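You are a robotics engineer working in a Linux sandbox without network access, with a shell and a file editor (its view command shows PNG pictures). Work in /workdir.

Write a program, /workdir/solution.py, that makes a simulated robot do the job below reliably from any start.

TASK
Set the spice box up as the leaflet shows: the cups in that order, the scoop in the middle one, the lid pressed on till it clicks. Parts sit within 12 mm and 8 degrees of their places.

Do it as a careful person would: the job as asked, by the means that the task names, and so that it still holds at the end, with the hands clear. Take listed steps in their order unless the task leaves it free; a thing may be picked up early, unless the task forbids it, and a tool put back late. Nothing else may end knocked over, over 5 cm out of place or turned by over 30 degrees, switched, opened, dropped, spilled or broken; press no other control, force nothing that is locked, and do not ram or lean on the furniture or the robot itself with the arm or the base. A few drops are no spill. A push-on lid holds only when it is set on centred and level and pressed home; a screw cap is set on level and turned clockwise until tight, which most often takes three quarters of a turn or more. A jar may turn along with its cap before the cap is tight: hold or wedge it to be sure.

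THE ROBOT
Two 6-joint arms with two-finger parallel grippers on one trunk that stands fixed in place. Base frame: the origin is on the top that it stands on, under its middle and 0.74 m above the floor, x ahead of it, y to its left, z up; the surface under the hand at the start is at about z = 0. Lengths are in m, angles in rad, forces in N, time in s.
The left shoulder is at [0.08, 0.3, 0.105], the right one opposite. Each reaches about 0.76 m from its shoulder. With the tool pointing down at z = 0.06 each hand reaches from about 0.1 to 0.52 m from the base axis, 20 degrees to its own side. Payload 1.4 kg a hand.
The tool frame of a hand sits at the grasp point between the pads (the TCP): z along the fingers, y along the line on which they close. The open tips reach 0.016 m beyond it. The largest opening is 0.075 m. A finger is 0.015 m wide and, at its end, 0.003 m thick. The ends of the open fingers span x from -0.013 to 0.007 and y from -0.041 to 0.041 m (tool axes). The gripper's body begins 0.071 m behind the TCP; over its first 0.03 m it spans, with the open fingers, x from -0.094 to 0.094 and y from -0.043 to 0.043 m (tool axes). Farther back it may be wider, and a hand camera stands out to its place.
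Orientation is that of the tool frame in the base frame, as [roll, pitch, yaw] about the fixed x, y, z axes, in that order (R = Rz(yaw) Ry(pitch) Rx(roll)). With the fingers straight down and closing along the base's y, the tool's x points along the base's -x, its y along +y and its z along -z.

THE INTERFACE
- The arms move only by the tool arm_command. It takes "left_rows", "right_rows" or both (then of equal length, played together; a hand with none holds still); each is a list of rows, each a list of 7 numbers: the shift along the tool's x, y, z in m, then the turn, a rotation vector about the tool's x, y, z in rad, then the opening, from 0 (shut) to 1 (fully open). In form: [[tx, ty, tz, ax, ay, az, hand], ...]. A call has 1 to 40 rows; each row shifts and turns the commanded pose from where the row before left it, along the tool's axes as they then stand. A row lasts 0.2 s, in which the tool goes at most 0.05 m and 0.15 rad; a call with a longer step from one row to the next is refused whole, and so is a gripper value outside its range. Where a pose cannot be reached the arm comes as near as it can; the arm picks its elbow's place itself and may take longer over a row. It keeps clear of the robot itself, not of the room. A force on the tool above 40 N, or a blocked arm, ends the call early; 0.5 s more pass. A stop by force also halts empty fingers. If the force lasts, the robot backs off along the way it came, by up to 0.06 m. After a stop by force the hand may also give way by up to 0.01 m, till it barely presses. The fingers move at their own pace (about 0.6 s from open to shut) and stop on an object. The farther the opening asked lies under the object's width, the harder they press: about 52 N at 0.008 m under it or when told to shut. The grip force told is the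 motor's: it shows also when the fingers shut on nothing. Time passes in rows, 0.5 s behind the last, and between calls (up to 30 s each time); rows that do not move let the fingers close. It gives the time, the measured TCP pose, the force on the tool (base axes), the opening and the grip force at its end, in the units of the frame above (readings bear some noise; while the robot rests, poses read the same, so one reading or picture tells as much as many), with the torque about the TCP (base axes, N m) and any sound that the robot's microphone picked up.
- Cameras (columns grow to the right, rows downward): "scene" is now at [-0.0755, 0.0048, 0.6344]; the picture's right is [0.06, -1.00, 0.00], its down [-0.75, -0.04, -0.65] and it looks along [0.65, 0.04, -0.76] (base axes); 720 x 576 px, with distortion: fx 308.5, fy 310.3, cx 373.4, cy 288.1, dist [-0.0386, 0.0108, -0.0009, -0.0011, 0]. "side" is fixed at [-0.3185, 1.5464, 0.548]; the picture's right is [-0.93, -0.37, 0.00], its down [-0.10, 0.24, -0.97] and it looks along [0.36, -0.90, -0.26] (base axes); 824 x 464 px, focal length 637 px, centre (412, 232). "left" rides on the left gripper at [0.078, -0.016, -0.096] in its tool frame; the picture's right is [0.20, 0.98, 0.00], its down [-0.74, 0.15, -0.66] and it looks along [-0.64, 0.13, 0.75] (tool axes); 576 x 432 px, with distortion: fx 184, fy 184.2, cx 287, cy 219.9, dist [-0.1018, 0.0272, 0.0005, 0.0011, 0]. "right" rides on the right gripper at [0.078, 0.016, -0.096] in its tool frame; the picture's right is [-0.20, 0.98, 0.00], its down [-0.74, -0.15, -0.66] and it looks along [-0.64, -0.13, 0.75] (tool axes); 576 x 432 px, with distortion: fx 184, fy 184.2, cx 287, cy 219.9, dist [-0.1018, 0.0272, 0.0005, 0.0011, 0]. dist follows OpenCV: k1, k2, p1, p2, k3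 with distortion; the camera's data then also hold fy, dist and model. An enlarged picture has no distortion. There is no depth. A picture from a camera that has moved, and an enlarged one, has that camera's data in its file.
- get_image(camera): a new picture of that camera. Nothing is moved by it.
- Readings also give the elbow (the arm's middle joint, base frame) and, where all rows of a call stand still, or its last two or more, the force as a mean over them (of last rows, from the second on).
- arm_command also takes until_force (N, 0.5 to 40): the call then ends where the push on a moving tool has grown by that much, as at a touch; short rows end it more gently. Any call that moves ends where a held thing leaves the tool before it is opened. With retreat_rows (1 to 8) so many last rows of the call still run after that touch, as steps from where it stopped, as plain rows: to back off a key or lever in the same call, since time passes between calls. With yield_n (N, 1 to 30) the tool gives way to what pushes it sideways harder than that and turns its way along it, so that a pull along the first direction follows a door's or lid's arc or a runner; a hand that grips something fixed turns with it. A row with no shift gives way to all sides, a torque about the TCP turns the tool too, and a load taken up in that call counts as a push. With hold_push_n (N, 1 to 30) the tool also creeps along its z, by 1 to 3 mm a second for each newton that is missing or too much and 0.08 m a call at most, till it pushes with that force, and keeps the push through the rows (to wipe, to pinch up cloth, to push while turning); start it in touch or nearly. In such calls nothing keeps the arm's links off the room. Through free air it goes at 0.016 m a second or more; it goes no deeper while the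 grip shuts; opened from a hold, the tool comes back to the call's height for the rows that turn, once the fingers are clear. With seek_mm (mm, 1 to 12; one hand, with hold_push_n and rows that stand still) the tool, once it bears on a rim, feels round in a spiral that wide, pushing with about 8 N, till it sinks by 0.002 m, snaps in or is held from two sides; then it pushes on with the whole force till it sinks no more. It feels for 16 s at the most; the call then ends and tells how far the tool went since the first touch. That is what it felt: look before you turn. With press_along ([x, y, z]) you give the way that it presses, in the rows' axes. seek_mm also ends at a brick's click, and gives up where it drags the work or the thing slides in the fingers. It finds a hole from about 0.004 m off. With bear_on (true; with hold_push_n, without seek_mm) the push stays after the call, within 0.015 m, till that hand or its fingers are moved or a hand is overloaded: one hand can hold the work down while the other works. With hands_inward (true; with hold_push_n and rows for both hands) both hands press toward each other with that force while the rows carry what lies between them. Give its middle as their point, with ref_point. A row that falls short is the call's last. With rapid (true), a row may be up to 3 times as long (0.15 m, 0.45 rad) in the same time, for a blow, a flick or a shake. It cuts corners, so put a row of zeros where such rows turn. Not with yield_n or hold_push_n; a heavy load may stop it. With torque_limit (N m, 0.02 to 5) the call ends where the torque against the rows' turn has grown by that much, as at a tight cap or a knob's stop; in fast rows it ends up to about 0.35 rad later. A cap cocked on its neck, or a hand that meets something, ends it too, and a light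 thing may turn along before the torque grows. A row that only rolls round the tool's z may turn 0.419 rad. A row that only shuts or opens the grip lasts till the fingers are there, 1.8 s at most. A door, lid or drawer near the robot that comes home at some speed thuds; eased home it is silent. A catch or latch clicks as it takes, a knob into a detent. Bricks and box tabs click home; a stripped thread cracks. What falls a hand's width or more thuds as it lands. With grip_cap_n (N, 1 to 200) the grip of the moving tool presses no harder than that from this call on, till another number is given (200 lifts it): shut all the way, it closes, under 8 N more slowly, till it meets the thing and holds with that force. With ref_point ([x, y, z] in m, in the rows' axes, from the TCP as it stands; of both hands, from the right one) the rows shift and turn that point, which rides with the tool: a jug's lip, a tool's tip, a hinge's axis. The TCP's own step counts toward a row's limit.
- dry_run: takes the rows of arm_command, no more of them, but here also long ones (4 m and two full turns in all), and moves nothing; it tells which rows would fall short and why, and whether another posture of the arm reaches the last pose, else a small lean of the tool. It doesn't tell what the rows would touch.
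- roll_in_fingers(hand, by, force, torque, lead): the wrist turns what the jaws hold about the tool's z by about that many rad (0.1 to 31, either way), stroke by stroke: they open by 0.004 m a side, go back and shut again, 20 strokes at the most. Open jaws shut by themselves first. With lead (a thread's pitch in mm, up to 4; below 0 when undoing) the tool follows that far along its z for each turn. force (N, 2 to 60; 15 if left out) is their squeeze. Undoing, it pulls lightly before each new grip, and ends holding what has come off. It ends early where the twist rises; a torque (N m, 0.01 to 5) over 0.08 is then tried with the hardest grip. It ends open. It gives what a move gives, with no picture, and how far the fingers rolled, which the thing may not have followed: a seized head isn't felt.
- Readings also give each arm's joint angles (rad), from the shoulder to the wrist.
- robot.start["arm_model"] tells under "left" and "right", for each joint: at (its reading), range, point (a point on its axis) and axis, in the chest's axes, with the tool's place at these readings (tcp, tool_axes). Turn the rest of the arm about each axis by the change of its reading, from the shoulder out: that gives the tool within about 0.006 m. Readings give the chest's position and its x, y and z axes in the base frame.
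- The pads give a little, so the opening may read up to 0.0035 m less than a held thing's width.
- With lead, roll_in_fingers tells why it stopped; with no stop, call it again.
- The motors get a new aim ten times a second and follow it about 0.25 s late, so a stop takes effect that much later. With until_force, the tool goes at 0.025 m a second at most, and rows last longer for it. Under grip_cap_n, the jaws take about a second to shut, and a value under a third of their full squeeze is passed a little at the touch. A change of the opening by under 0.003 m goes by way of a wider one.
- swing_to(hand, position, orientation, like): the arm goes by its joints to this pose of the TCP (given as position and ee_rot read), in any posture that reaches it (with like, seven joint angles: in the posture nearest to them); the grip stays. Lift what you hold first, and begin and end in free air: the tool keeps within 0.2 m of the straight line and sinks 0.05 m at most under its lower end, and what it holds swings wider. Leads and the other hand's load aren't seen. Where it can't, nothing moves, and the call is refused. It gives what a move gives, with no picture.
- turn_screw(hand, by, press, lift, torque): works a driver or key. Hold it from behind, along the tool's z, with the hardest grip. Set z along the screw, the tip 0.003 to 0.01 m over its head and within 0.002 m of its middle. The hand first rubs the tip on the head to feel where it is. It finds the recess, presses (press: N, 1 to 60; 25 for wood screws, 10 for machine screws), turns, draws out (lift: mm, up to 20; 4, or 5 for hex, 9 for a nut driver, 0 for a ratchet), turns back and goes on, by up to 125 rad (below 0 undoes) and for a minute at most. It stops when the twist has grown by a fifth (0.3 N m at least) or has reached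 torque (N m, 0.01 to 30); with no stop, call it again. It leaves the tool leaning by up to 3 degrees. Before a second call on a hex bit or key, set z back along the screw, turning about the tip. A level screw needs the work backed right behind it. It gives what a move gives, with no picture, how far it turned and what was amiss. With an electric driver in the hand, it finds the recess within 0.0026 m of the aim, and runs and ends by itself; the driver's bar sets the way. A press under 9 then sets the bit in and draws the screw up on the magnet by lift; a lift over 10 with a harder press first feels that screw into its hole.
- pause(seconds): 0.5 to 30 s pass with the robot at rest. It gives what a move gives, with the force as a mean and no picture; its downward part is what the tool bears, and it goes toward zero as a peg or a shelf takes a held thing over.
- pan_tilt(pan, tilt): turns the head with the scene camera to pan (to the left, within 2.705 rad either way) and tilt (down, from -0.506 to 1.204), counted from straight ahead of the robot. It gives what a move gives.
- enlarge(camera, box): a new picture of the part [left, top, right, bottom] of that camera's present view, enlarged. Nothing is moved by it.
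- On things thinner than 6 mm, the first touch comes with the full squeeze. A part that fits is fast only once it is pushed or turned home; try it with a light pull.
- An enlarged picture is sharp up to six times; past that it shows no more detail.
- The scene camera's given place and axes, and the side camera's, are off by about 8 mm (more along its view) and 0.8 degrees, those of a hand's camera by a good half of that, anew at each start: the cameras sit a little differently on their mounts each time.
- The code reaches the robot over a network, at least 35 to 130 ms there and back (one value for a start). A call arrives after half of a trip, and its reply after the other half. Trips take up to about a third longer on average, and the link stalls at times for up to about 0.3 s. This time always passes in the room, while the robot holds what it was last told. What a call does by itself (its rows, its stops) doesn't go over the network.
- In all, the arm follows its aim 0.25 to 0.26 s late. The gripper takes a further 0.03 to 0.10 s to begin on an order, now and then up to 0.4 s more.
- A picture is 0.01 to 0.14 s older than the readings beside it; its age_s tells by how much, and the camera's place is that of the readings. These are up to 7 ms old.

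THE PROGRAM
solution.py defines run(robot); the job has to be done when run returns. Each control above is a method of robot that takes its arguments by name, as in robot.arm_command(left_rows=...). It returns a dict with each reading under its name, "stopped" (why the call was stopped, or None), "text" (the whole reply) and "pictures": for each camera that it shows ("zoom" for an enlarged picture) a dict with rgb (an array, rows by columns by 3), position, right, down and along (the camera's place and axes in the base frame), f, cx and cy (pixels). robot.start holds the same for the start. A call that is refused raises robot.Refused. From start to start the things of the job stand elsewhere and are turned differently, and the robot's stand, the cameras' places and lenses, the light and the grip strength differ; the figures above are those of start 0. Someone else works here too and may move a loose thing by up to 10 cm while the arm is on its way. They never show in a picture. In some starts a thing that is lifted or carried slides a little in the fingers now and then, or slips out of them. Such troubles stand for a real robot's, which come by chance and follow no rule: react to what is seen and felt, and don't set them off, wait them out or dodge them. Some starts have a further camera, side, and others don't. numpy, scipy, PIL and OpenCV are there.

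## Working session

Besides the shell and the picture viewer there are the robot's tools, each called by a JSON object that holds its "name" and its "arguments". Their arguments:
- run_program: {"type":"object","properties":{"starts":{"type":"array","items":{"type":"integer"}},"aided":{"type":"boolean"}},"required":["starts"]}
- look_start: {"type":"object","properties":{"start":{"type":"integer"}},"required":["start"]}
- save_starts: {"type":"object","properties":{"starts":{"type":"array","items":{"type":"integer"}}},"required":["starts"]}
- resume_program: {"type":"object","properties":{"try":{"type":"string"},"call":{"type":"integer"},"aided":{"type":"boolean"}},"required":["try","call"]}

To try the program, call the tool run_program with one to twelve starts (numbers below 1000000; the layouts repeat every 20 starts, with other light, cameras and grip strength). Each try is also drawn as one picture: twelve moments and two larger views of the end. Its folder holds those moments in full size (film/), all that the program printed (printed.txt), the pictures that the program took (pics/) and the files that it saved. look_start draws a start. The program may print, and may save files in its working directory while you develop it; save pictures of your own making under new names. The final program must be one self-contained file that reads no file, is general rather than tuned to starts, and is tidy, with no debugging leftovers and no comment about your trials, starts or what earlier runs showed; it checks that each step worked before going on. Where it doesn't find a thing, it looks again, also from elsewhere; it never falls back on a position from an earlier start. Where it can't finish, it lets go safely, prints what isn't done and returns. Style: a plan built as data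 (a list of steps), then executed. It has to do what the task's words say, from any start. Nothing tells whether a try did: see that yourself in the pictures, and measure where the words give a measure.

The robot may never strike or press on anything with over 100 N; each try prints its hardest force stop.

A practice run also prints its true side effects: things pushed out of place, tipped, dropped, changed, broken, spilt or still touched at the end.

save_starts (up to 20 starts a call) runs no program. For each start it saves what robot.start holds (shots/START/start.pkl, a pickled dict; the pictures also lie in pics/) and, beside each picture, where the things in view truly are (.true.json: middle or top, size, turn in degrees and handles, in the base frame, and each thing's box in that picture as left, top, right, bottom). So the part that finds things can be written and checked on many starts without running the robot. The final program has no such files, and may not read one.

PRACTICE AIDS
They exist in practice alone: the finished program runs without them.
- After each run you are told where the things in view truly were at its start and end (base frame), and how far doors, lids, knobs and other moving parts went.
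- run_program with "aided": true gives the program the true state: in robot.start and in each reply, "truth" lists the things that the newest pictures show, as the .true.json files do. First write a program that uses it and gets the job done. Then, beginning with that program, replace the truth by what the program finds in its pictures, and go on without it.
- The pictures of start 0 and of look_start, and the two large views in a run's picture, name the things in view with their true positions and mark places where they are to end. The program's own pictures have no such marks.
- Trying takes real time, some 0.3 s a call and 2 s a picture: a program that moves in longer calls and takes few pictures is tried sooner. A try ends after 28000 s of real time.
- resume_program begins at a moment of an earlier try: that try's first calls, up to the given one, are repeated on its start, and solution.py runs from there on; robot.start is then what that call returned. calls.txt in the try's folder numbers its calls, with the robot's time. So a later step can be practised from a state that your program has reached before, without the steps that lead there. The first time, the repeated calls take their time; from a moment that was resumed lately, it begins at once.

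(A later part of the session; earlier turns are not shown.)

```bash
cd /workdir && cat src/c_arm.py
```

```text
# ---------------------------------------------------------------- the arms

class Chain:
    """The kinematics of one arm."""
    JOINTS = [0, 1, 3, 4, 5, 6]

    def __init__(self, model, chest):
        self.home = np.array(model["at"])[self.JOINTS]
        self.limits = np.array(model["range"])[self.JOINTS] + [0.025, -0.025]
        self.limits[2, 0] = 0.45
        self.points = np.array(model["point"])[self.JOINTS] + chest
        self.spins = unit(np.array(model["axis"])[self.JOINTS])
        self.tool = np.array(model["tcp"]) + chest, proper(np.array(model["tool_axes"]).T)
        self.foot = at_height(self.points[0], 0.0)

    def forward(self, joints):
        axes, shift = np.eye(3), np.zeros(3)
        spins, points = np.empty((6, 3)), np.empty((6, 3))
        for i in range(6):
            spins[i], points[i] = axes @ self.spins[i], axes @ self.points[i] + shift
            step = turn(spins[i] * (joints[i] - self.home[i]))
            axes, shift = step @ axes, step @ (shift - points[i]) + points[i]
        place = axes @ self.tool[0] + shift
        return place, axes @ self.tool[1], np.vstack([np.cross(spins, place - points).T, spins.T])

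    def solve(self, place, axes):
        """The joints for the nearest pose that the arm reaches; the attitude gives way before the place."""
        azimuth = bearing(place - self.foot)
        joints = self.home.copy()
        joints[0] = azimuth * self.spins[0, 2]
        joints[5] = wrap(attitude_angles(axes)[0] - azimuth) * self.spins[5, 2]
        joints = np.clip(joints, *self.limits.T)
        weights = np.array([1, 1, 1, 0.02, 0.02, 0.02])
        for _ in range(40):
            here, held, slopes = self.forward(joints)
            miss = np.r_[place - here, cv2.Rodrigues(axes @ held.T)[0].ravel()] * weights
            slopes = slopes * weights[:, None]
            for _ in range(3):
                step = np.linalg.solve(slopes.T @ slopes + 2e-6 * np.eye(6), slopes.T @ miss)
                stuck = np.abs(np.clip(joints + step, *self.limits.T) - joints) < 1e-9
                if not slopes[:, stuck].any():
                    break
                slopes[:, stuck] = 0
            if np.abs(step).max() < 2e-4:
                break
            joints = np.clip(joints + step * min(1, 0.4 / np.abs(step).max()), *self.limits.T)
        return joints

    def nearest(self, place, axes):
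        return self.forward(self.solve(place, axes))[:2]

    def shortfall(self, place, axes):
        """By how much (rad) the attitude must give way; a place out of reach counts as much more."""
        here, held = self.nearest(place, axes)
        return length(turn_vector(held @ axes.T)) + 30 * length(here - place)

    def influence(self, joints):
        """How the arm's errors shift and turn the tool: each joint's offset, the sag of three, and what is left."""
        here, home = (np.hstack([slopes, slopes[:, 1:4] * slopes[2, 1:4]])
                      for slopes in (self.forward(joints)[2], self.forward(self.home)[2]))
        here[:3] -= home[:3]
        return np.hstack([here, np.eye(6)[:, :5]])


def finger_edges(gap):
    """The outer edges and tips of both fingers as the hand's camera sees them, in tool axes."""
    lines = [([7, 1.9, 10.8], [7, 5.9, -12.9], 12), ([7, 5.9, -13.9], [7, 16.0, -38.7], 10),
             ([7, 0.2, 12.3], [7, 1.0, 12.3], 4)]
    points, tangents = [], []
    for side, (a, b, count) in itertools.product((-1, 1), lines):
        points.append((np.linspace(a, b, count) * 1e-3 + [0, gap / 2, 0]) * [1, side, 1])
        tangents.append(np.tile(unit(np.subtract(b, a)) * [side, 1, side], (count, 1)))
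    return np.vstack(points), np.vstack(tangents)


class Arm:
    """One arm with its gripper and its camera.

    The readings are off by centimetres and degrees.  A Kalman filter learns their errors from
    the rims that the camera measures: tool is its pose in the room's frame, aim in that of the readings.
    """
    ERRORS = np.array([0.015, 0.03, 0.03, 0.05, 0.03, 0.03] + [0.05] * 3 + [0.01, 0.01, 0.003] + [0.005] * 2)
    DRIFT = np.array([0.0] * 9 + [0.001] * 3 + [0.008] * 2)

    def __init__(self, robot, side):
        self.robot, self.side = robot, side
        self.chain = Chain(robot.start["arm_model"][side], np.array(robot.start["chest position"]))
        self.foot = self.chain.foot
        self.posts = np.array([self.foot + 0.1 * UP, self.foot * [1, -1, 1] + 0.4 * UP, 0.7 * UP])
        self.errors, self.doubt, self.levelled = np.zeros(len(self.ERRORS)), np.diag(self.ERRORS ** 2), False
        self.note(robot.start)
        self.aim = place, axes = self.read_pose
        self.opening, self.sounds, self.calibrated = 1.0, "", False
        self.lens = robot.start["pictures"][side]
        seen = View(self.lens)
        self.eye = axes.T @ (seen.place - place), axes.T @ seen.axes

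    def note(self, reading):
        self.reading, self.gap = reading, reading[self.side + "_grip_width"]
        self.force = np.array(reading[self.side + "_ft_force"])
        self.joints = np.array(reading[self.side + "_joint angles"])[Chain.JOINTS]
        self.read_pose = place, axes = (np.array(reading[self.side + "_position"]),
                                        Rotation.from_euler("xyz", reading[self.side + "_ee_rot"]).as_matrix())
        error = self.chain.influence(self.joints) @ self.errors
        self.tool = Solid(place + error[:3], turn(error[3:]) @ axes)

    def as_read(self, place, axes):
        """What the readings show when the tool is at a pose."""
        read = place, axes
        for _ in range(2):
            error = self.chain.influence(self.chain.solve(*read)) @ self.errors
            read = place - error[:3], turn(-error[3:]) @ axes
        return read

    def learn(self, found, known):
        """Learns from a level thing that was just measured, and whose place is known.  Gives it as it lies then."""
        seen, miss = self.tool.relative(found), known - found.centre
        slopes = self.chain.influence(self.joints)
        slopes = np.vstack([slopes[:3] + np.cross(slopes[3:].T, found.centre - self.tool.centre).T, slopes[3:5]])
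        self.doubt = self.doubt + np.diag(self.DRIFT ** 2)
        across = max(0.004, 0.3 * length(miss[:2]))
        noise = np.diag(np.array([across, across, 0.002, 0.002, 0.002]) ** 2)
        gain = self.doubt @ slopes.T @ np.linalg.inv(slopes @ self.doubt @ slopes.T + noise)
        self.errors = self.errors + gain @ np.r_[miss, np.cross(found.normal, UP)[:2]]
        self.doubt = self.doubt - gain @ slopes @ self.doubt
        self.levelled = True
        self.note(self.reading)
        return self.tool.carrying(seen)

    def rows(self, poses):
        rows, start = [], self.aim
        for place, axes in poses:
            rows.append([*(start[1].T @ (place - start[0])), *turn_vector(start[1].T @ axes), self.opening])
            start = place, axes
        return [[float(value) for value in row] for row in rows]

    def command(self, rows, **options):
        self.note(self.robot.arm_command(**{self.side + "_rows": rows}, **options))
        self.sounds += str(self.reading.get("heard", ""))
        stopped = self.reading["stopped"] or self.reading.get(self.side + " hand out of reach, approached as far as the arm can")
        if stopped:
            self.aim = self.read_pose
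        return stopped

    def follow(self, poses, pace, **options):
        """Moves the aim through the poses, by pace (m) a row at most, and lets the links come to rest.

        Gives the reason if it was stopped.
        """
        steps, last = [], self.aim
        for place, axes in (self.chain.nearest(*pose) for pose in poses):
            swing = turn_vector(axes @ last[1].T)
            count = int(max(length(place - last[0]) / pace, length(swing) / 0.14)) + 1
            steps += [(last[0] + (place - last[0]) * k / count, turn(swing * k / count) @ last[1])
                      for k in range(1, count + 1)]
            last = place, axes
        steps += [last] * SETTLING_ROWS
        for first in range(0, len(steps), 40):
            batch = steps[first:first + 40]
            stopped = self.command(self.rows(batch), **options)
            if stopped:
                return stopped
            self.aim = batch[-1]
            if length(self.aim[0] - self.read_pose[0]) > 0.03:
                self.aim = self.read_pose
                return "the arm fell short"
        return None

    def shift(self, vector, pace=0.015, **options):
        return self.follow([(self.aim[0] + vector, self.aim[1])], pace, **options)

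    def edge_to(self, place, axes):
        """Moves to a pose nearby; where the robot's own body is in the way, it keeps a little farther from it."""
        stopped = self.follow([(place, axes)], 0.015)
        for _ in range(4):
            if stopped and "robot's body" in stopped:
                step = 0.005 * unit(at_height(place - min(self.posts, key=lambda post: radial(post - place)), 0.0))
                place = place + step
                stopped = self.follow([(self.aim[0] + step, self.aim[1]), (place, axes)], 0.015)
        return stopped

    def from_posts(self, points):
        """How far points lie from the nearest of the robot's posts: the arm's own foot, the other one, the head's."""
        offsets = np.reshape(points, (-1, 1, 3)) - self.posts
        return (np.hypot(radial(offsets), np.maximum(offsets[..., 2], 0)) - [0.04, 0.045, 0.02]).min(1)

    def leeway(self, place, axes):
        """About how far the hand is from being blocked by the robot; three balls stand for its camera and its jaws."""
        balls = np.array([[0.09, np.copysign(0.02, self.eye[0][1]), -0.081], [-0.009, 0.037, -0.035], [-0.009, -0.037, -0.035]])
        return np.min(self.from_posts(place + balls @ axes.T) - [0.033, 0.05, 0.05])

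    def corrected(self, point, goal, axes):
        """The aim that brings a point of the tool to its goal, if the arm trails it as it does now."""
        wanted, (place, held) = self.as_read(goal - axes @ point, axes), self.read_pose
        place, axes = self.aim[0] + wanted[0] - place, wanted[1] @ held.T @ self.aim[1]
        reached = self.chain.nearest(place, axes)[1]
        return place + (axes - reached) @ point, reached

    def approach(self, point, goal, axes):
        """Brings a point of the tool to its goal with a run-up, so that friction and play always lie the same way."""
        aim = self.corrected(point, goal, axes)
        joints = self.chain.solve(*aim)
        way = np.ones(6)
        way[1:4] = np.sign(np.linalg.solve(self.chain.forward(joints)[2], [0, 0, -1, 0, 0, 0]))[1:4]
        before = self.chain.forward(joints - way * RUN_UP)[:2]
        stopped = self.follow([before, before, aim], 0.012)
        return self.edge_to(*aim) if stopped and "robot's body" in stopped else stopped

    def lower(self, point, goal, axes):
        """Lowers a point of the tool to its goal, or till it bears on something.  Gives by how much it stays short."""
        short = (self.tool.at(point) - goal)[2]
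        for _ in range(3):
            before = short
            stopped = self.follow([self.corrected(point, goal, axes)], 0.012, until_force=TOUCH)
            short = (self.tool.at(point) - goal)[2]
            if short < 0.0015 or before - short < 0.002 or stopped and "force" not in stopped:
                break
        return short

    def arc(self, start, end):
        """Poses from start to end that swing round the arm's foot, but no farther ahead or aside than the two."""
        def polar(place, axes):
            out = place - self.foot
            yaw, tilt, lean = attitude_angles(axes)
            return np.array([bearing(out), length(out[:2]), out[2], wrap(yaw - bearing(out)), tilt, lean])
        a, b = polar(*start), polar(*end)
        change = b - a
        way = length([change[0] * max(a[1], b[1]), change[1], change[2]])
        count = int(max(way / 0.03, length([change[0] + change[3], change[4], change[5]]) / 0.125)) + 1
        ahead = max(start[0][0], end[0][0], self.foot[0] + 0.27) - self.foot[0]
        aside = max(abs(start[0][1] - self.foot[1]), abs(end[0][1] - self.foot[1]), 0.3)
        poses = []
        for azimuth, radius, z, roll, tilt, lean in np.linspace(a, b, count + 1)[1:]:
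            radius = min(radius, ahead / max(np.cos(azimuth), 1e-3), aside / max(abs(np.sin(azimuth)), 1e-3))
            poses.append((self.foot + heading(azimuth) * radius + z * UP, attitude(azimuth + roll, tilt, lean)))
        return poses

    def route(self, place, axes):
        """The way to a pose: out of the far side and away from the foot first, into them last."""
        def gate(place, axes):
            out = at_height(place - self.foot, 0.0)
            share = min(1.0, (OPEN_GROUND - self.foot[0]) / max(out[0], 1e-3))
            return place + out * (max(share, 0.2 / length(out)) - 1), axes
        end = self.as_read(place, axes)
        stops = [self.aim, end]
        if abs(bearing(place - self.foot) - bearing(self.aim[0] - self.foot)) > 0.15:
            stops[1:1] = gate(*self.aim), gate(*end)
        return [pose for a, b in zip(stops, stops[1:]) for pose in self.arc(a, b)]

    def travel(self, place, axes, pace=0.04):
        return self.follow(self.route(place, axes), pace)

    def blocked(self, places, axes, gap):
        """At which of the places, taken in turn from above, the hand would meet the robot."""
        poses = self.route(at_height(places[0], CARRY_HEIGHT), axes)[::-3][::-1]
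        poses += [self.as_read(place, axes) for place in places]
        rows = [[*row[:6], gap / FULL_GAP] for row in self.rows([self.chain.nearest(*pose) for pose in poses])]
        report = self.robot.dry_run(**{self.side + "_rows": rows}).get(self.side + " hand would fall short", "")
        short = [int(row) for row in re.findall(r"\d+", report.split("(")[0])]
        return [row + 1 in short for row in range(len(rows))][-len(places):]

    def set_gap(self, gap, **options):
        self.opening = float(np.clip(gap / FULL_GAP, 0, 1))
        return self.command([[0, 0, 0, 0, 0, 0, self.opening]], **options)

    def drag(self, vector):
        """Wipes along a level vector with a light push."""
        place, axes = self.aim
        poses = [(place + share * vector, axes) for share in np.clip(np.linspace(-0.5, 1.3, 19), 0, 1)]
        if not self.command(self.rows(poses), hold_push_n=3, press_along=[float(value) for value in -axes[2]]):
            self.aim = at_height(place + vector, self.read_pose[0][2]), axes

    def press(self):
        """Pushes down step by step till something snaps or the push is as hard as it may be, and eases off again."""
        start = self.aim
        for _ in range(12):
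            if "snap" in self.sounds or self.force[2] > PRESS or self.shift(-0.002 * UP):
                break
            log("    press", self.force, self.tool.centre * 1000, "true", in_tin("lid"))
        self.follow([start], 0.012)
        return "snap" in self.sounds

    def placed(self, picture):
        return View(picture, self.tool.at(self.eye[0]), self.tool.axes @ self.eye[1])

    def enlarge(self, box):
        return self.robot.enlarge(camera=self.side, box=box)["pictures"]["zoom"]

    def look(self, centre, radius):
        """A picture from the hand that shows a level disc."""
        return self.placed(self.enlarge(box_around(self.placed(self.lens), circle(centre, UP, radius)[0], 4)))

    def calibrate(self):
        """Finds where the camera sits against the fingers, from their outline open and shut."""
        views, edges = [], []
        box = box_around(self.placed(self.lens), self.tool.at(finger_edges(FULL_GAP)[0]), 14)
        for gap in (0.0, FULL_GAP):
            self.set_gap(gap)
            views.append(View(self.enlarge(box), *self.eye))
            edges.append(finger_edges(self.gap))
        view = views[1]
        detector = Steps(np.linalg.norm(view.image - views[0].image, axis=2), 3.0)
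        points, tangents = (np.vstack(part) for part in zip(*edges))
        trials = []
        for far in np.arange(-0.015, 0.0151, 0.003):
            along = far * unit(-view.place)
            shift, score = best_shift(detector, *view.outline(points + along, tangents), 45)
            moved = view.place + view.ray(view.pixel(along) + shift) * length(along - view.place)
            trials.append((score, np.r_[moved, 0, 0, 0]))
        x, seen = fit_curve(view, detector, lambda x: (points @ turn(x[3:]).T + x[:3], tangents),
                            max(trials, key=lambda t: t[0])[1], [0.01] * 3 + [0.005] * 3)
        log("calibrate", self.side, x * 1000, seen.mean())
        self.calibrated = seen.mean() > 0.6
        if self.calibrated:
            self.eye = turn(-x[3:]) @ (self.eye[0] - x[:3]), turn(-x[3:]) @ self.eye[1]
        return self.calibrated


def box_around(view, points, margin):
    """A box in the picture, of the picture's own shape, that holds the points."""
    pixels = view.pixel(points)
    low, high = pixels.min(0) - margin, pixels.max(0) + margin
    size = view.size * np.clip(max((high - low) / view.size), 0.12, 1.0)
    corner = np.clip((low + high - size) / 2, 0, view.size - size)
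    return [int(value) for value in (*corner, *(corner + size))]
```

```bash
cd /workdir && cat src/f_work.py
```

```text
# ---------------------------------------------------------------- the work

# What is in the fingers, where and how it was taken, its pose in tool axes, and whether it would not go into its place so.
Load = namedtuple("Load", "name kind origin stance held awkward")

# Where the cups' rims belong, from the middle of the tin's.
SUNK = (TIN_FLOOR + CUP_HEIGHT - TIN_HEIGHT) * UP
SLOTS = {MIDDLE: SUNK, **{name: SUNK + RING_RADIUS * heading(-index * np.pi / 3) for index, name in enumerate(RING)}}
# The scoop lies across the middle cup, on the spice, its handle to the right.
SCOOP_IN_CUP = Solid(np.array([0, (HANDLE_END - BOWL) / 2, SCOOP_HEIGHT - SPICE_DEPTH]), turn(-np.pi / 2 * UP))
# Where an arm waits: its azimuth to its own side, and its reach.  A load stays over the table.
AWAY, ACROSS, AHEAD = (2.4, 0.44), (-0.9, 0.44), (0.0, 0.22)
# Where the left and the right arm wait while the head looks, and how far the head turns.
LOOKOUTS = [(AWAY, AWAY, 0.0), (AWAY, ACROSS, 0.0), (ACROSS, AWAY, 0.0), (AWAY, AWAY, 0.4), (AWAY, AWAY, -0.4)]


class Bench:
    """The two arms and what is known of the things: their poses, and in seated those in the tin, in the tin's axes."""

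    def __init__(self, robot):
        self.robot = robot
        self.arms = [Arm(robot, "left"), Arm(robot, "right")]
        self.poses, self.seated, self.spots, self.tray_rim = {}, {}, [], []
        self.first_look, self.leaflet, self.load, self.parked, self.spoilt = None, None, None, {}, []
        self.head = self.first_head = tuple(robot.start["head pan, tilt"])
        self.clicked = False

    # ------------------------------------------------------------ moving about

    def carries(self, arm):
        return self.load is not None and self.load.stance.arm is arm

    def go(self, arm, place, axes):
        stopped = arm.travel(place, axes, 0.03 if self.carries(arm) else 0.04)
        if stopped:
            raise Trouble(f"the {arm.side} arm was stopped on its way: {stopped}")

    def rise(self, arm):
        missing = CARRY_HEIGHT - arm.tool.centre[2]
        stopped = missing > 0.004 and arm.edge_to(arm.aim[0] + missing * UP, arm.aim[1])
        if stopped:
            raise Trouble(f"the {arm.side} arm was stopped as it rose: {stopped}")

    def park(self, arm, berth=AWAY):
        tilt, height = 0.55, 0.18
        if self.carries(arm):
            berth, tilt, height = AHEAD if berth == AWAY else berth, self.load.stance.tilt, CARRY_HEIGHT
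        if self.parked.get(arm) != berth:
            yaw = berth[0] * np.sign(arm.foot[1])
            self.parked.pop(arm, None)
            self.rise(arm)
            self.go(arm, arm.foot + berth[1] * heading(yaw) + height * UP, attitude(yaw, tilt))
            self.parked[arm] = berth

    def use(self, arm, inspect=False):
        """Clears the way for an arm.  The first time, and when told to, it inspects the tin and so learns its errors."""
        for other in self.arms:
            if other is not arm:
                self.park(other)
        self.parked.pop(arm, None)
        if inspect or not arm.levelled:
            out = at_height(self.known("tin").centre - arm.foot, 0.0)
            self.go(arm, arm.foot + np.clip(length(out) - 0.07, 0.2, 0.44) * unit(out) + 0.15 * UP, attitude(bearing(out), 0.42))
            self.sight_tin(arm, 0.05, 0.13)
            self.sight_tin(arm)

    def hover(self, stance, point):
        axes = attitude(stance.yaw, stance.tilt)
        self.use(stance.arm)
        self.go(stance.arm, at_height(point - axes @ grip_tip(stance.grip), CARRY_HEIGHT), axes)

    # ------------------------------------------------------------ seeing from the head

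    def known(self, name):
        if name not in self.poses:
            raise Trouble(f"the {name} is nowhere to be seen")
        return self.poses[name]

    def survey(self):
        """Looks over the table, with the arms and the head elsewhere as long as a loose thing is missing."""
        due = KINDS if all(map(self.is_done, CUPS)) else [*CUPS, "lid"]
        things = [name for name in ["tin", *due] if not self.load or name != self.load.name]
        found, self.spots = {}, []
        for index, (*berths, pan) in enumerate(LOOKOUTS):
            for arm, berth in sorted(zip(self.arms, berths), key=lambda pair: pair[1] != AWAY):
                self.park(arm, berth)
            head = self.first_head[0] + pan, self.first_head[1]
            if head != self.head:
                self.robot.pan_tilt(pan=head[0], tilt=head[1])
                self.head = head
            look = Survey(self.robot, self.leaflet)
            self.first_look, self.leaflet = self.first_look or look, look.leaflet
            self.spots = self.spots or [spot for spot in look.bare_spots() if self.arms[0].from_posts(spot) > 0.13]
            self.find_cups(look, [name for name in things if name in CUPS], found, index == 0)
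            if "lid" in things and "lid" not in found:
                found.update(look.lid())
            if "tin" not in found:
                found.update(look.tin(found.get("lid")))
            if "scoop" in things and "scoop" not in found and "scoop" not in self.seated:
                found.update(look.scoop([found[name].centre for name in CUPS if name in found]))
                self.tray_rim = look.tray_rim(found["scoop"].centre) if "scoop" in found else []
            if self.leaflet and "tin" in found and all(name in found or name in self.seated for name in things):
                break
        if not self.leaflet:
            raise Trouble("the leaflet is nowhere to be seen")
        self.take_stock(found)

    def find_cups(self, look, names, found, as_at_first):
        """Adds cups to what is found: those with a bright rim, then, while one is missing, fallen ones and dull ones."""
        def add(cups):
            for name, pose in cups:
                if name not in found and all(radial(pose.centre - found[cup].centre) > 0.04 for cup in CUPS if cup in found):
                    found[name] = pose
            return [name for name in names if name not in found and name not in self.seated]

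        lost = add(look.cups(names, False).items())
        if lost and as_at_first:
            lost = add((lost[0], pose) for pose in look.fallen_cups(self.first_look))
        if lost:
            add(pair for pair in look.cups(names, True).items() if pair[0] in lost)

    def take_stock(self, found):
        """Takes over what the head found; the cups in the tin help to tell where the tin stands and how it is turned."""
        self.poses = dict(found)
        middle = self.known("tin").centre
        inside = [name for name in CUPS
                  if name in found and radial(found[name].centre - middle) < TIN_INSIDE and found[name].slant < LEVEL]
        pairs = [(self.seated[name].centre, found[name].centre) for name in inside if name in self.seated]
        self.poses["tin"] = tin = fitted_frame(*np.swapaxes([(np.zeros(3), middle), *pairs], 0, 1), TIN_HEIGHT)
        self.seated = {name: pose for name, pose in self.seated.items()
                       if name not in found or name in inside and radial(tin.at(pose.centre) - found[name].centre) < 0.008}
        for name in inside:
            self.seated.setdefault(name, Solid(at_height(tin.own(found[name].centre), SUNK[2])))
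        self.place_seated()
        log("SURVEY", *["%s %s" % (n[:4], off_truth(n, p)) for n, p in self.poses.items()], "seated", list(self.seated), "spots", len(self.spots))

    def place_seated(self):
        """Turns the tin's axes between the ring of cups as it stands and straight ahead, and poses what is in it."""
        turns = [wrap(bearing(self.seated[name].centre) - bearing(SLOTS[name])) for name in RING if name in self.seated]
        turns, yaw = [angle for angle in turns if abs(angle) < 0.2], self.poses["tin"].yaw
        angle = np.mean(turns) - np.clip((yaw + np.mean(turns)) / (1 + len(turns) / 1.5), -0.03, 0.03) if turns else -yaw
        ring = Solid(np.zeros(3), turn(angle * UP))
        self.poses["tin"] = self.poses["tin"].carrying(ring)
        self.seated = {name: ring.relative(pose) if name == "scoop" else Solid(ring.own(pose.centre))
                       for name, pose in self.seated.items()}
        self.poses.update({name: self.poses["tin"].carrying(pose) for name, pose in self.seated.items()})

    # ------------------------------------------------------------ seeing from the hand

    def sight(self, arm, name, guess, search, slant):
        """Measures a loose thing."""
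        kind = kind_of(name, guess)
        view = arm.look(guess.centre, kind.radius + search + 0.004)
        found = kind.find(view, guess, search, slant)
        log("  sight", name, found.seen, (found.centre - guess.centre) * 1000, np.degrees(found.normal[:2]), "z %.1f" % (1000 * found.centre[2]), "true", off_truth(name, found))
        if found.seen < kind.least or length(found.centre - guess.centre) > 2 * search or found.centre[2] < 0:
            raise Trouble(f"the hand's camera does not find the {name} where it was")
        if kind is SCOOP or found.slant > (LEANING if kind is LID else LEVEL):
            return found
        if kind is LID:
            found = found.upright()
        on_top = found.centre[2] - self.poses[name].centre[2] > 0.025
        return found if on_top else arm.learn(found, self.poses[name].centre)

    def seated_cups(self):
        return {name: pose.centre for name, pose in self.seated.items() if name in CUPS}

    def sight_tin(self, arm, search=0.02, slant=0.04):
        """Measures the tin and the cups in it from where all of its rim shows.  Gives the cups that showed."""
        known, cups = self.known("tin"), self.seated_cups()
        view = arm.look(known.centre, TIN_RIM + search + 0.008)
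        tin = find_ring(view, known.carrying(Solid(0.2 * search * UP)), TIN_RIM, search, 0.012, slant, list(cups.values()),
                        twist=0.05 if set(cups) & set(RING) else 1e-6)
        log("  sight tin", tin.seen, (tin.centre - known.centre) * 1000, np.degrees(tin.normal[:2]), np.degrees(tin.yaw))
        if tin.seen < 0.45 + 0.05 * len(cups) or tin.slant > 0.22 or tin.centre[2] < TIN_HEIGHT / 2:
            raise Trouble("the hand's camera does not find the tin where it was")
        cups = {name: find_ring(view, tin.carrying(Solid(offset)), CUP_RIM, 0.007, 0.0, 0.003, trust=0.0004)
                for name, offset in cups.items()}
        shown = [name for name in cups if cups[name].seen > 0.38]
        self.seated.update({name: Solid(at_height(tin.own(cups[name].centre), SUNK[2])) for name in shown})
        self.accept_tin(arm, tin)
        return shown

    def track_tin(self, arm, around, radius):
        """Measures the tin anew from close by, with whatever rims show around a point."""
        known = self.poses["tin"]
        view = arm.look(around, radius)
        tin = find_ring(view, known, TIN_RIM, 0.008, 0.005, 0.01, list(self.seated_cups().values()), 0.004)
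        log("    track", tin.seen, (tin.centre - known.centre) * 1000, np.degrees(tin.normal[:2]), np.degrees(tin.yaw))
        if tin.seen < 0.3:
            raise Trouble("the tin is no longer under the hand")
        self.accept_tin(arm, tin)

    def accept_tin(self, arm, tin):
        self.poses["tin"] = arm.learn(tin, at_height(self.poses["tin"].centre, TIN_HEIGHT)).upright()
        self.place_seated()

    def overlook(self, stance):
        self.hover(stance, self.known("tin").centre - 0.065 * heading(stance.yaw))
        return self.sight_tin(stance.arm)

    def is_held(self):
        return -0.0045 < self.load.stance.arm.gap - self.load.stance.grip.width < 0.003

    def measure_load(self):
        """Measures how the thing sits in the fingers, since it may slide, unless the camera has it edge on."""
        name, kind, _, stance, held, _ = self.load
        arm = stance.arm
        if not self.is_held():
            raise Trouble(f"the {name} is not in the fingers")
        known = arm.tool.carrying(held)
        if kind in FALLEN or held.own(arm.eye[0])[2] < 0.025:
            return
        found = kind.find(arm.look(known.centre, kind.radius + 0.01), known, 0.007, 0.12)
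        log("    held", name, found.seen, "gap", arm.gap * 1000, (arm.tool.own(found.centre) - held.centre) * 1000, np.degrees(turn_vector(held.axes.T @ arm.tool.relative(found).axes)), "true", off_truth(name, found))
        if found.seen > (0.6 if kind is SCOOP else 0.4):
            self.load = self.load._replace(held=arm.tool.relative(found))

    # ------------------------------------------------------------ where things go

    def slot(self, name):
        """A thing's place in the tin's axes.  A cup gives way a little to those that are in."""
        if name == "lid":
            return Solid(LID_PROUD * UP)
        if name == "scoop":
            return self.seated[MIDDLE].carrying(SCOOP_IN_CUP)
        trials = SLOTS[name] + [[x, y, 0] for x in ticks(0.005, 0.00025) for y in ticks(0.005, 0.00025)]
        gaps = [TIN_INSIDE - CUP_RADIUS - radial(trials)]
        gaps += [radial(trials - centre) - 2 * CUP_RADIUS for other, centre in self.seated_cups().items() if other != name]
        costs = 0.2 * radial(trials - SLOTS[name]) ** 2 + (np.maximum(0.0025 - np.array(gaps), 0) ** 2).sum(0)
        return Solid(trials[np.argmin(costs)])

    def is_done(self, name):
        if name == "lid":
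            return self.clicked
        if name not in self.seated or name == "scoop" and MIDDLE not in self.seated:
            return False
        if name == "scoop":
            miss = self.slot(name).relative(self.seated[name])
            return length(miss.centre) < 0.008 and length(turn_vector(miss.axes)) < np.radians(6)
        return radial(self.seated[name].centre - SLOTS[name]) < 0.009

    def obstacles(self, name):
        obstacles = [Obstacle(top, TRAY_RIM / 2) for top in self.tray_rim if name == "scoop"]
        for other, pose in self.poses.items():
            if other == "tin":
                obstacles.append(Obstacle(pose.centre, TIN_RIM + 0.002, TIN_INSIDE))
            elif other == "lid" != name:
                obstacles += [Obstacle(pose.centre, KNOB), Obstacle(pose.centre - KNOB_HEIGHT * UP, LID_RADIUS)]
            elif other != name:
                hollow = (name, other) == ("scoop", MIDDLE)
                obstacles.append(Obstacle(pose.centre, KINDS[other].radius, hollow * (CUP_RIM - RIM_WIDTH / 2)))
        return obstacles

    def sites(self, name, pose, taking, grips=None, avoidable=False):
        """The sites for taking or leaving a thing.  Beside the leaflet only that side's arm goes."""
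        x, y, _ = self.leaflet.own(pose.centre)
        arms, obstacles = [arm for arm in self.arms if x < -0.025 or y * arm.foot[1] > 0], self.obstacles(name)
        return {grip: Site(pose, grip, grip.opening if taking else grip.width + 0.004, obstacles, self.leaflet, arms,
                           4 * self.spoilt.count(grip) if pose is self.poses.get(name) else 0, avoidable)
< truncated lines 262-297 >
... best = detour[0] if detour else best
        if not best:
            raise Trouble(f"no grip takes the {name} on its way")
        return best

    def plan_delivery(self):
        """How to stand at the load's place, if it can be brought there as it is held."""
        name, _, _, stance, held, awkward = self.load
        site = self.targets(name).get(stance.grip)
        level = (attitude(0, stance.tilt) @ held.normal)[2] > np.cos(LEANING)
        return site.stance(stance.arm, stance.tilt, WORST) if site and level and not awkward else None

    def plan_rest(self):
        """Where and how to put the load down."""
        name, kind, _, (_, arm, grip, tilt, _), held, _ = self.load
        best = self.plan_detour(name, kind, HOPELESS, lambda rest, limit:
                                self.sites(name, rest, False, [grip], True)[grip].release(arm, tilt, held.normal, limit))
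        if not best:
            raise Trouble(f"there is no room to put the {name} down")
        return best

    # ------------------------------------------------------------ taking and leaving

    def spot(self, name, stance):
        """Brings the hand over a thing and measures it from there."""
        stance.arm.opening = max(stance.grip.opening, 0.05) / FULL_GAP
        pose = self.poses[name]
        fallen = kind_of(name, pose) in FALLEN
        self.hover(stance._replace(tilt=max(stance.tilt, 0.45)) if fallen else stance, grip_point(pose, stance.grip))
        slant = np.pi if fallen else 1.3 if name == "scoop" else 0.05 if pose.slant < LEVEL else 0.2
        self.poses[name] = self.sight(stance.arm, name, pose, 0.03, slant)

    def reach_down(self, name, stance):
        """Steers the fingertips to their place at a thing.  Gives by how much they stay short.

        From close by a fallen cup shows little but reflections, so it is not measured again.
        """
        arm, grip, found = stance.arm, stance.grip, self.poses[name]
        tip, fallen = grip_tip(grip), kind_of(name, found) in FALLEN
        for _ in range(4):
            axes = attitude(stance.yaw if grip.facing is None else found.yaw + grip.facing, stance.tilt)
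            above = max(0.04 if fallen else 0.014, 0.05 - (axes @ (arm.eye[0] - tip))[2])
            if arm.approach(tip, grip_point(found, grip) + (grip.depth + above) * UP, axes):
                self.spoilt.append(grip)
                raise Trouble(f"the hand is blocked over the {name}")
            if not fallen:
                found = self.poses[name] = self.sight(arm, name, found, 0.012, 0.15 if name == "scoop" else 0.03)
            if radial(grip_point(found, grip) - arm.tool.at(tip)) < np.clip(0.3 * (grip.opening - grip.width), 0.0015, 0.003):
                break
        arm.set_gap(grip.opening)
        return arm.lower(tip, grip_point(found, grip), axes)

    def reach_scoop(self, grips):
        """Brings the fingertips to a scoop that is to be righted.  Gives the arm."""
        sites = self.sites("scoop", self.poses["scoop"], True, grips)
        stance = best_carry(sites, sites, HOPELESS)
        if not stance:
            raise Trouble("the fingers do not get at the scoop")
        log("RIGHT", stance.arm.side, "cost %.1f tilt %.0f yaw %.0f" % (stance.cost, np.degrees(stance.tilt), np.degrees(stance.yaw)))
        self.spot("scoop", stance)
        self.reach_down("scoop", stance)
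        return stance.arm

    def drag_scoop(self):
        """Draws a scoop that leans on a tray's rim away from it, the shut fingertips in its bowl, so that it rights itself."""
        arm = self.reach_scoop(IN_BOWL)
        arm.drag(0.025 * heading(bearing(self.poses["scoop"].normal)))
        log("  dragged", (arm.tool.at(FINGERTIP) - self.poses["scoop"].centre) * 1000, arm.force)
        self.rise(arm)

    def tip_scoop(self):
        """Pinches a scoop that is nearly on its side by the flats of its handle, and lets it go from a leaning hand."""
        def leaning(spot):
            return attitude(bearing(spot - arm.foot) - side * np.pi / 2, 0.0, side * TIPPING)

        def cramp(spot):
            axes = leaning(spot)
            body = spot + (body_points(0.0) - bowl) @ axes.T
            return (radial(body[:, None] - np.array(self.spots)).min(1).max() + arm.chain.shortfall(spot + 0.02 * UP, axes)
                    + 3 * (radial(spot - arm.foot) - 0.38) ** 2)

        if not self.spots:
            raise Trouble("there is no room to right the scoop")
        arm = self.reach_scoop(EDGE_GRIPS)
        held = arm.tool.relative(self.poses["scoop"])
        side = np.sign(held.normal[1])
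        bowl = held.centre * [1, 0, 1] - [0, side * SCOOP_HEIGHT / 2, 0]
        spot = min(self.spots, key=cramp)
        log("  TIP", spot, cramp(spot), np.array([[*s[:2], cramp(s)] for s in sorted(self.spots, key=cramp)[:5]]).ravel(), side, bowl * 1000, leaning(spot)[:, 2], leaning(spot)[:, 1] * side)
        arm.set_gap(0.0, grip_cap_n=SCOOP.squeeze)
        self.rise(arm)
        self.go(arm, at_height(spot, CARRY_HEIGHT), leaning(spot))
        if not arm.approach(bowl, spot + 0.04 * UP, leaning(spot)):
            arm.lower(bowl, spot + 0.008 * UP, leaning(spot))
            log("  tipped", arm.force, arm.gap, true_pose("scoop"))
        arm.set_gap(0.014)
        arm.shift(-0.02 * heading(bearing(spot - arm.foot)))
        log("  left", arm.force, true_pose("scoop"))
        self.rise(arm)

    def right_scoop(self):
        """Rights a scoop that is rolled too far to be gripped level."""
        for _ in range(2):
            roll = abs(self.known("scoop").axes[2, 1])
            if roll < 0.3:
                return
            if roll < 0.76:
                self.drag_scoop()
            else:
                self.tip_scoop()
            self.survey()

    def prepare(self, name):
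        """Plans a grip and brings the hand over the thing; it plans anew if from there the thing lies otherwise."""
        for _ in range(3):
            planned, stance = self.known(name), self.plan_pickup(name)
            log("TAKE", name, stance.arm.side, "cost %.1f tilt %.0f yaw %.0f" % (stance.cost, np.degrees(stance.tilt), np.degrees(stance.yaw)), stance.grip)
            self.spot(name, stance)
            lowest = self.poses[name].centre[2] + min(HANDLE_END * self.poses[name].axes[2, 0], 0)
            if name == "scoop" and len(self.tray_rim) and lowest > TRAY_HEIGHT + 0.0085:
                self.tray_rim = []
            elif self.poses[name].normal @ planned.normal > np.cos(LEANING):
                break
        return stance

    def take(self, name):
        """Grips a thing and lifts it."""
        if name not in self.poses:
            self.survey()
        if name == "scoop":
            self.right_scoop()
        stance = self.prepare(name)
        arm, grip, kind = stance.arm, stance.grip, kind_of(name, self.poses[name])
        if self.reach_down(name, stance) > 0.35 * abs(grip.depth):
            self.spoilt.append(grip)
            raise Trouble(f"the fingers met something beside the {name}")
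        found = self.poses[name]
        held = arm.tool.relative(found)
        if grip.facing is not None:
            held = held._replace(axes=align(held.axes @ heading(grip.facing + np.pi / 2), [0, 1, 0]) @ held.axes)
        held = held._replace(centre=held.centre - held.at(np.array(grip.point)) * [0, 1, 0])
        arm.set_gap(0.0, grip_cap_n=kind.squeeze)
        self.load = Load(name, kind, found, stance, held, found.slant > SLANTED)
        self.spoilt.append(grip)
        self.measure_load()
        self.seated.pop(name, None)
        del self.poses[name]
        self.rise(arm)
        self.spoilt = []

    def load_pose(self):
        return self.load.stance.arm.tool.carrying(self.load.held)

    def bearing_load(self, stance, yaw):
        """The tool's axes that hold the load level (and turned to yaw, unless it is round), and its foot in them."""
        held, axes = self.load.held, attitude(stance.yaw, stance.tilt)
        if (axes @ held.normal)[2] > np.cos(LEANING):
            axes = align(axes @ held.normal, UP) @ axes
        if stance.grip.facing is not None:
            axes = turn((yaw - bearing(axes @ held.axes[:, 0])) * UP) @ axes
        return axes, held.centre - self.load.kind.height * axes.T @ UP

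    def let_go(self):
        arm = self.load.stance.arm
        arm.set_gap(arm.gap + 0.006)
        self.load = None
        self.rise(arm)

    def set_down(self, stance, rest):
        """Lowers the load on the bare table till it touches."""
        name, arm = self.load.name, stance.arm
        log("REST", name, rest.centre, np.degrees(rest.yaw), np.degrees(stance.yaw), "tilt", np.degrees(stance.tilt), "cost", stance.cost)
        self.hover(stance, grip_point(rest, stance.grip))
        self.measure_load()
        axes, foot = self.bearing_load(stance, rest.yaw)
        if arm.approach(foot, at_height(rest.centre, 0.025), axes):
            raise Trouble(f"the {name} met something over the table")
        doubt = 0.015 if self.load.kind in FALLEN else 0.005
        short = arm.lower(foot, at_height(rest.centre, -doubt), axes) - doubt
        log("  touch at", short * 1000, arm.force, off_truth(name, self.load_pose()))
        if not self.is_held() or short > 0.015:
            raise Trouble(f"the {name} did not come down on the table")
        if self.load.kind not in FALLEN:
            pose = self.load_pose().upright()
            self.poses[name] = pose._replace(centre=at_height(pose.centre, rest.centre[2]))
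        self.let_go()

    def line_up(self, stance):
        """Brings the load just over its place in the tin, measuring both after each move."""
        name, arm = self.load.name, stance.arm
        for _ in range(6):
            tin, goal = self.poses["tin"], self.poses["tin"].carrying(self.slot(name))
            axes, foot = self.bearing_load(stance, goal.yaw)
            if arm.approach(foot, at_height(goal.centre, tin.centre[2] + 0.009), axes):
                raise Trouble(f"the {name} met something over the tin")
            self.measure_load()
            self.track_tin(arm, goal.centre - 0.03 * heading(stance.yaw) * (name != "lid"), 0.11 if name == "lid" else 0.075)
            goal, pose = self.poses["tin"].carrying(self.slot(name)), self.load_pose()
            miss = radial(pose.at(-KINDS[name].height * UP) - goal.centre)
            log("  line", name, (pose.at(-KINDS[name].height * UP) - at_height(goal.centre, self.poses["tin"].centre[2])) * 1000, "slant", np.degrees(pose.slant), "true", in_tin(name))
            if miss < 0.0011 and pose.slant < 0.03:
                return
        if miss > 0.0025:
            raise Trouble(f"the {name} does not come over its place")

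    def lower_load(self, stance):
        """Lowers the load into its place.  Gives by how much it stays short."""
        name = self.load.name
        goal = self.poses["tin"].carrying(self.slot(name))
        axes, foot = self.bearing_load(stance, goal.yaw)
        short = stance.arm.lower(foot, goal.centre - KINDS[name].height * UP, axes)
        log("  lowered", name, "short", short * 1000, stance.arm.force, "true", in_tin(name))
        if not self.is_held():
            raise Trouble(f"the {name} is not in the fingers")
        return short

    def seat(self, stance, slack):
        """Lines the load up and lowers it; where it stays more than slack (m) short, it is lined up anew."""
        for allowed in slack:
            self.overlook(stance)
            self.measure_load()
            self.line_up(stance)
            if self.lower_load(stance) < allowed:
                return
            self.rise(stance.arm)
        self.load = self.load._replace(awkward=True)
        raise Trouble(f"the {self.load.name} does not go down into its place")

    def leave_cup(self, stance):
        name = self.load.name
        self.seat(stance, (0.005, 0.015, 0.015))
        self.seated[name] = Solid(at_height(self.poses["tin"].own(self.load_pose().centre), SUNK[2]))
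        self.let_go()
        if name not in self.overlook(stance):
            del self.seated[name]
            raise Trouble(f"the {name} does not show in its place")
        log("  SEATED", name, (self.seated[name].centre - SLOTS[name]) * 1000, "true", in_tin(name))

    def leave_scoop(self, stance):
        self.seat(stance, (0.004, 0.004, 0.006))
        self.seated["scoop"] = self.poses["tin"].relative(self.load_pose())
        self.let_go()
        stance.arm.opening = 1.0
        self.overlook(stance)
        del self.seated["scoop"]
        found = self.sight(stance.arm, "scoop", self.poses["scoop"], 0.008, 0.4)
        self.seated["scoop"] = self.poses["tin"].relative(found)
        self.place_seated()
        log("  SEATED scoop", self.slot("scoop").relative(self.seated["scoop"]).centre * 1000, "true", in_tin("scoop"))

    def leave_lid(self, stance):
        arm = stance.arm
        arm.sounds = ""
        self.seat(stance, (0.006, 0.006, 0.006))
        if not arm.press():
            raise Trouble("the lid does not click")
        self.clicked = True
        self.let_go()
        self.overlook(stance)

    def put(self, name, leave):
        """Carries a thing to its place in the tin, by way of a rest where one grip cannot do it all."""
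        if name in self.seated_cups() and not self.load:
            self.use(min(self.arms, key=lambda arm: radial(self.poses["tin"].centre - arm.foot)), inspect=True)
            if self.is_done(name):
                return
        for _ in range(6):
            if not self.load:
                self.take(name)
            stance = self.plan_delivery() if self.load.name == name else None
            if stance:
                log("DELIVER", name, "cost %.1f yaw %.0f" % (stance.cost, np.degrees(stance.yaw)))
                leave(self, stance)
                break
            self.set_down(*self.plan_rest())
        if not self.is_done(name):
            raise Trouble(f"the {name} is not in its place")

    def take_bearings(self):
        """Frees the hands, unless one holds a thing well, and looks at everything anew."""
        if self.load and not self.is_held():
            self.seated.pop(self.load.name, None)
            self.load = None
        for arm in self.arms:
            if not self.carries(arm) and arm not in self.parked:
                arm.set_gap(arm.gap + 0.006)
        for arm in self.arms:
            if not (arm.calibrated or self.carries(arm) or arm.calibrate()):
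                self.park(arm, AHEAD)
                arm.calibrate()
        self.survey()

    def put_aside(self):
        """Puts what is still held on the bare table."""
        if self.load and self.is_held():
            self.set_down(*self.plan_rest())

    def put_back(self):
        """Puts what is still held where it was taken from."""
        if self.load and self.is_held():
            self.set_down(self.load.stance, self.load.origin)
```

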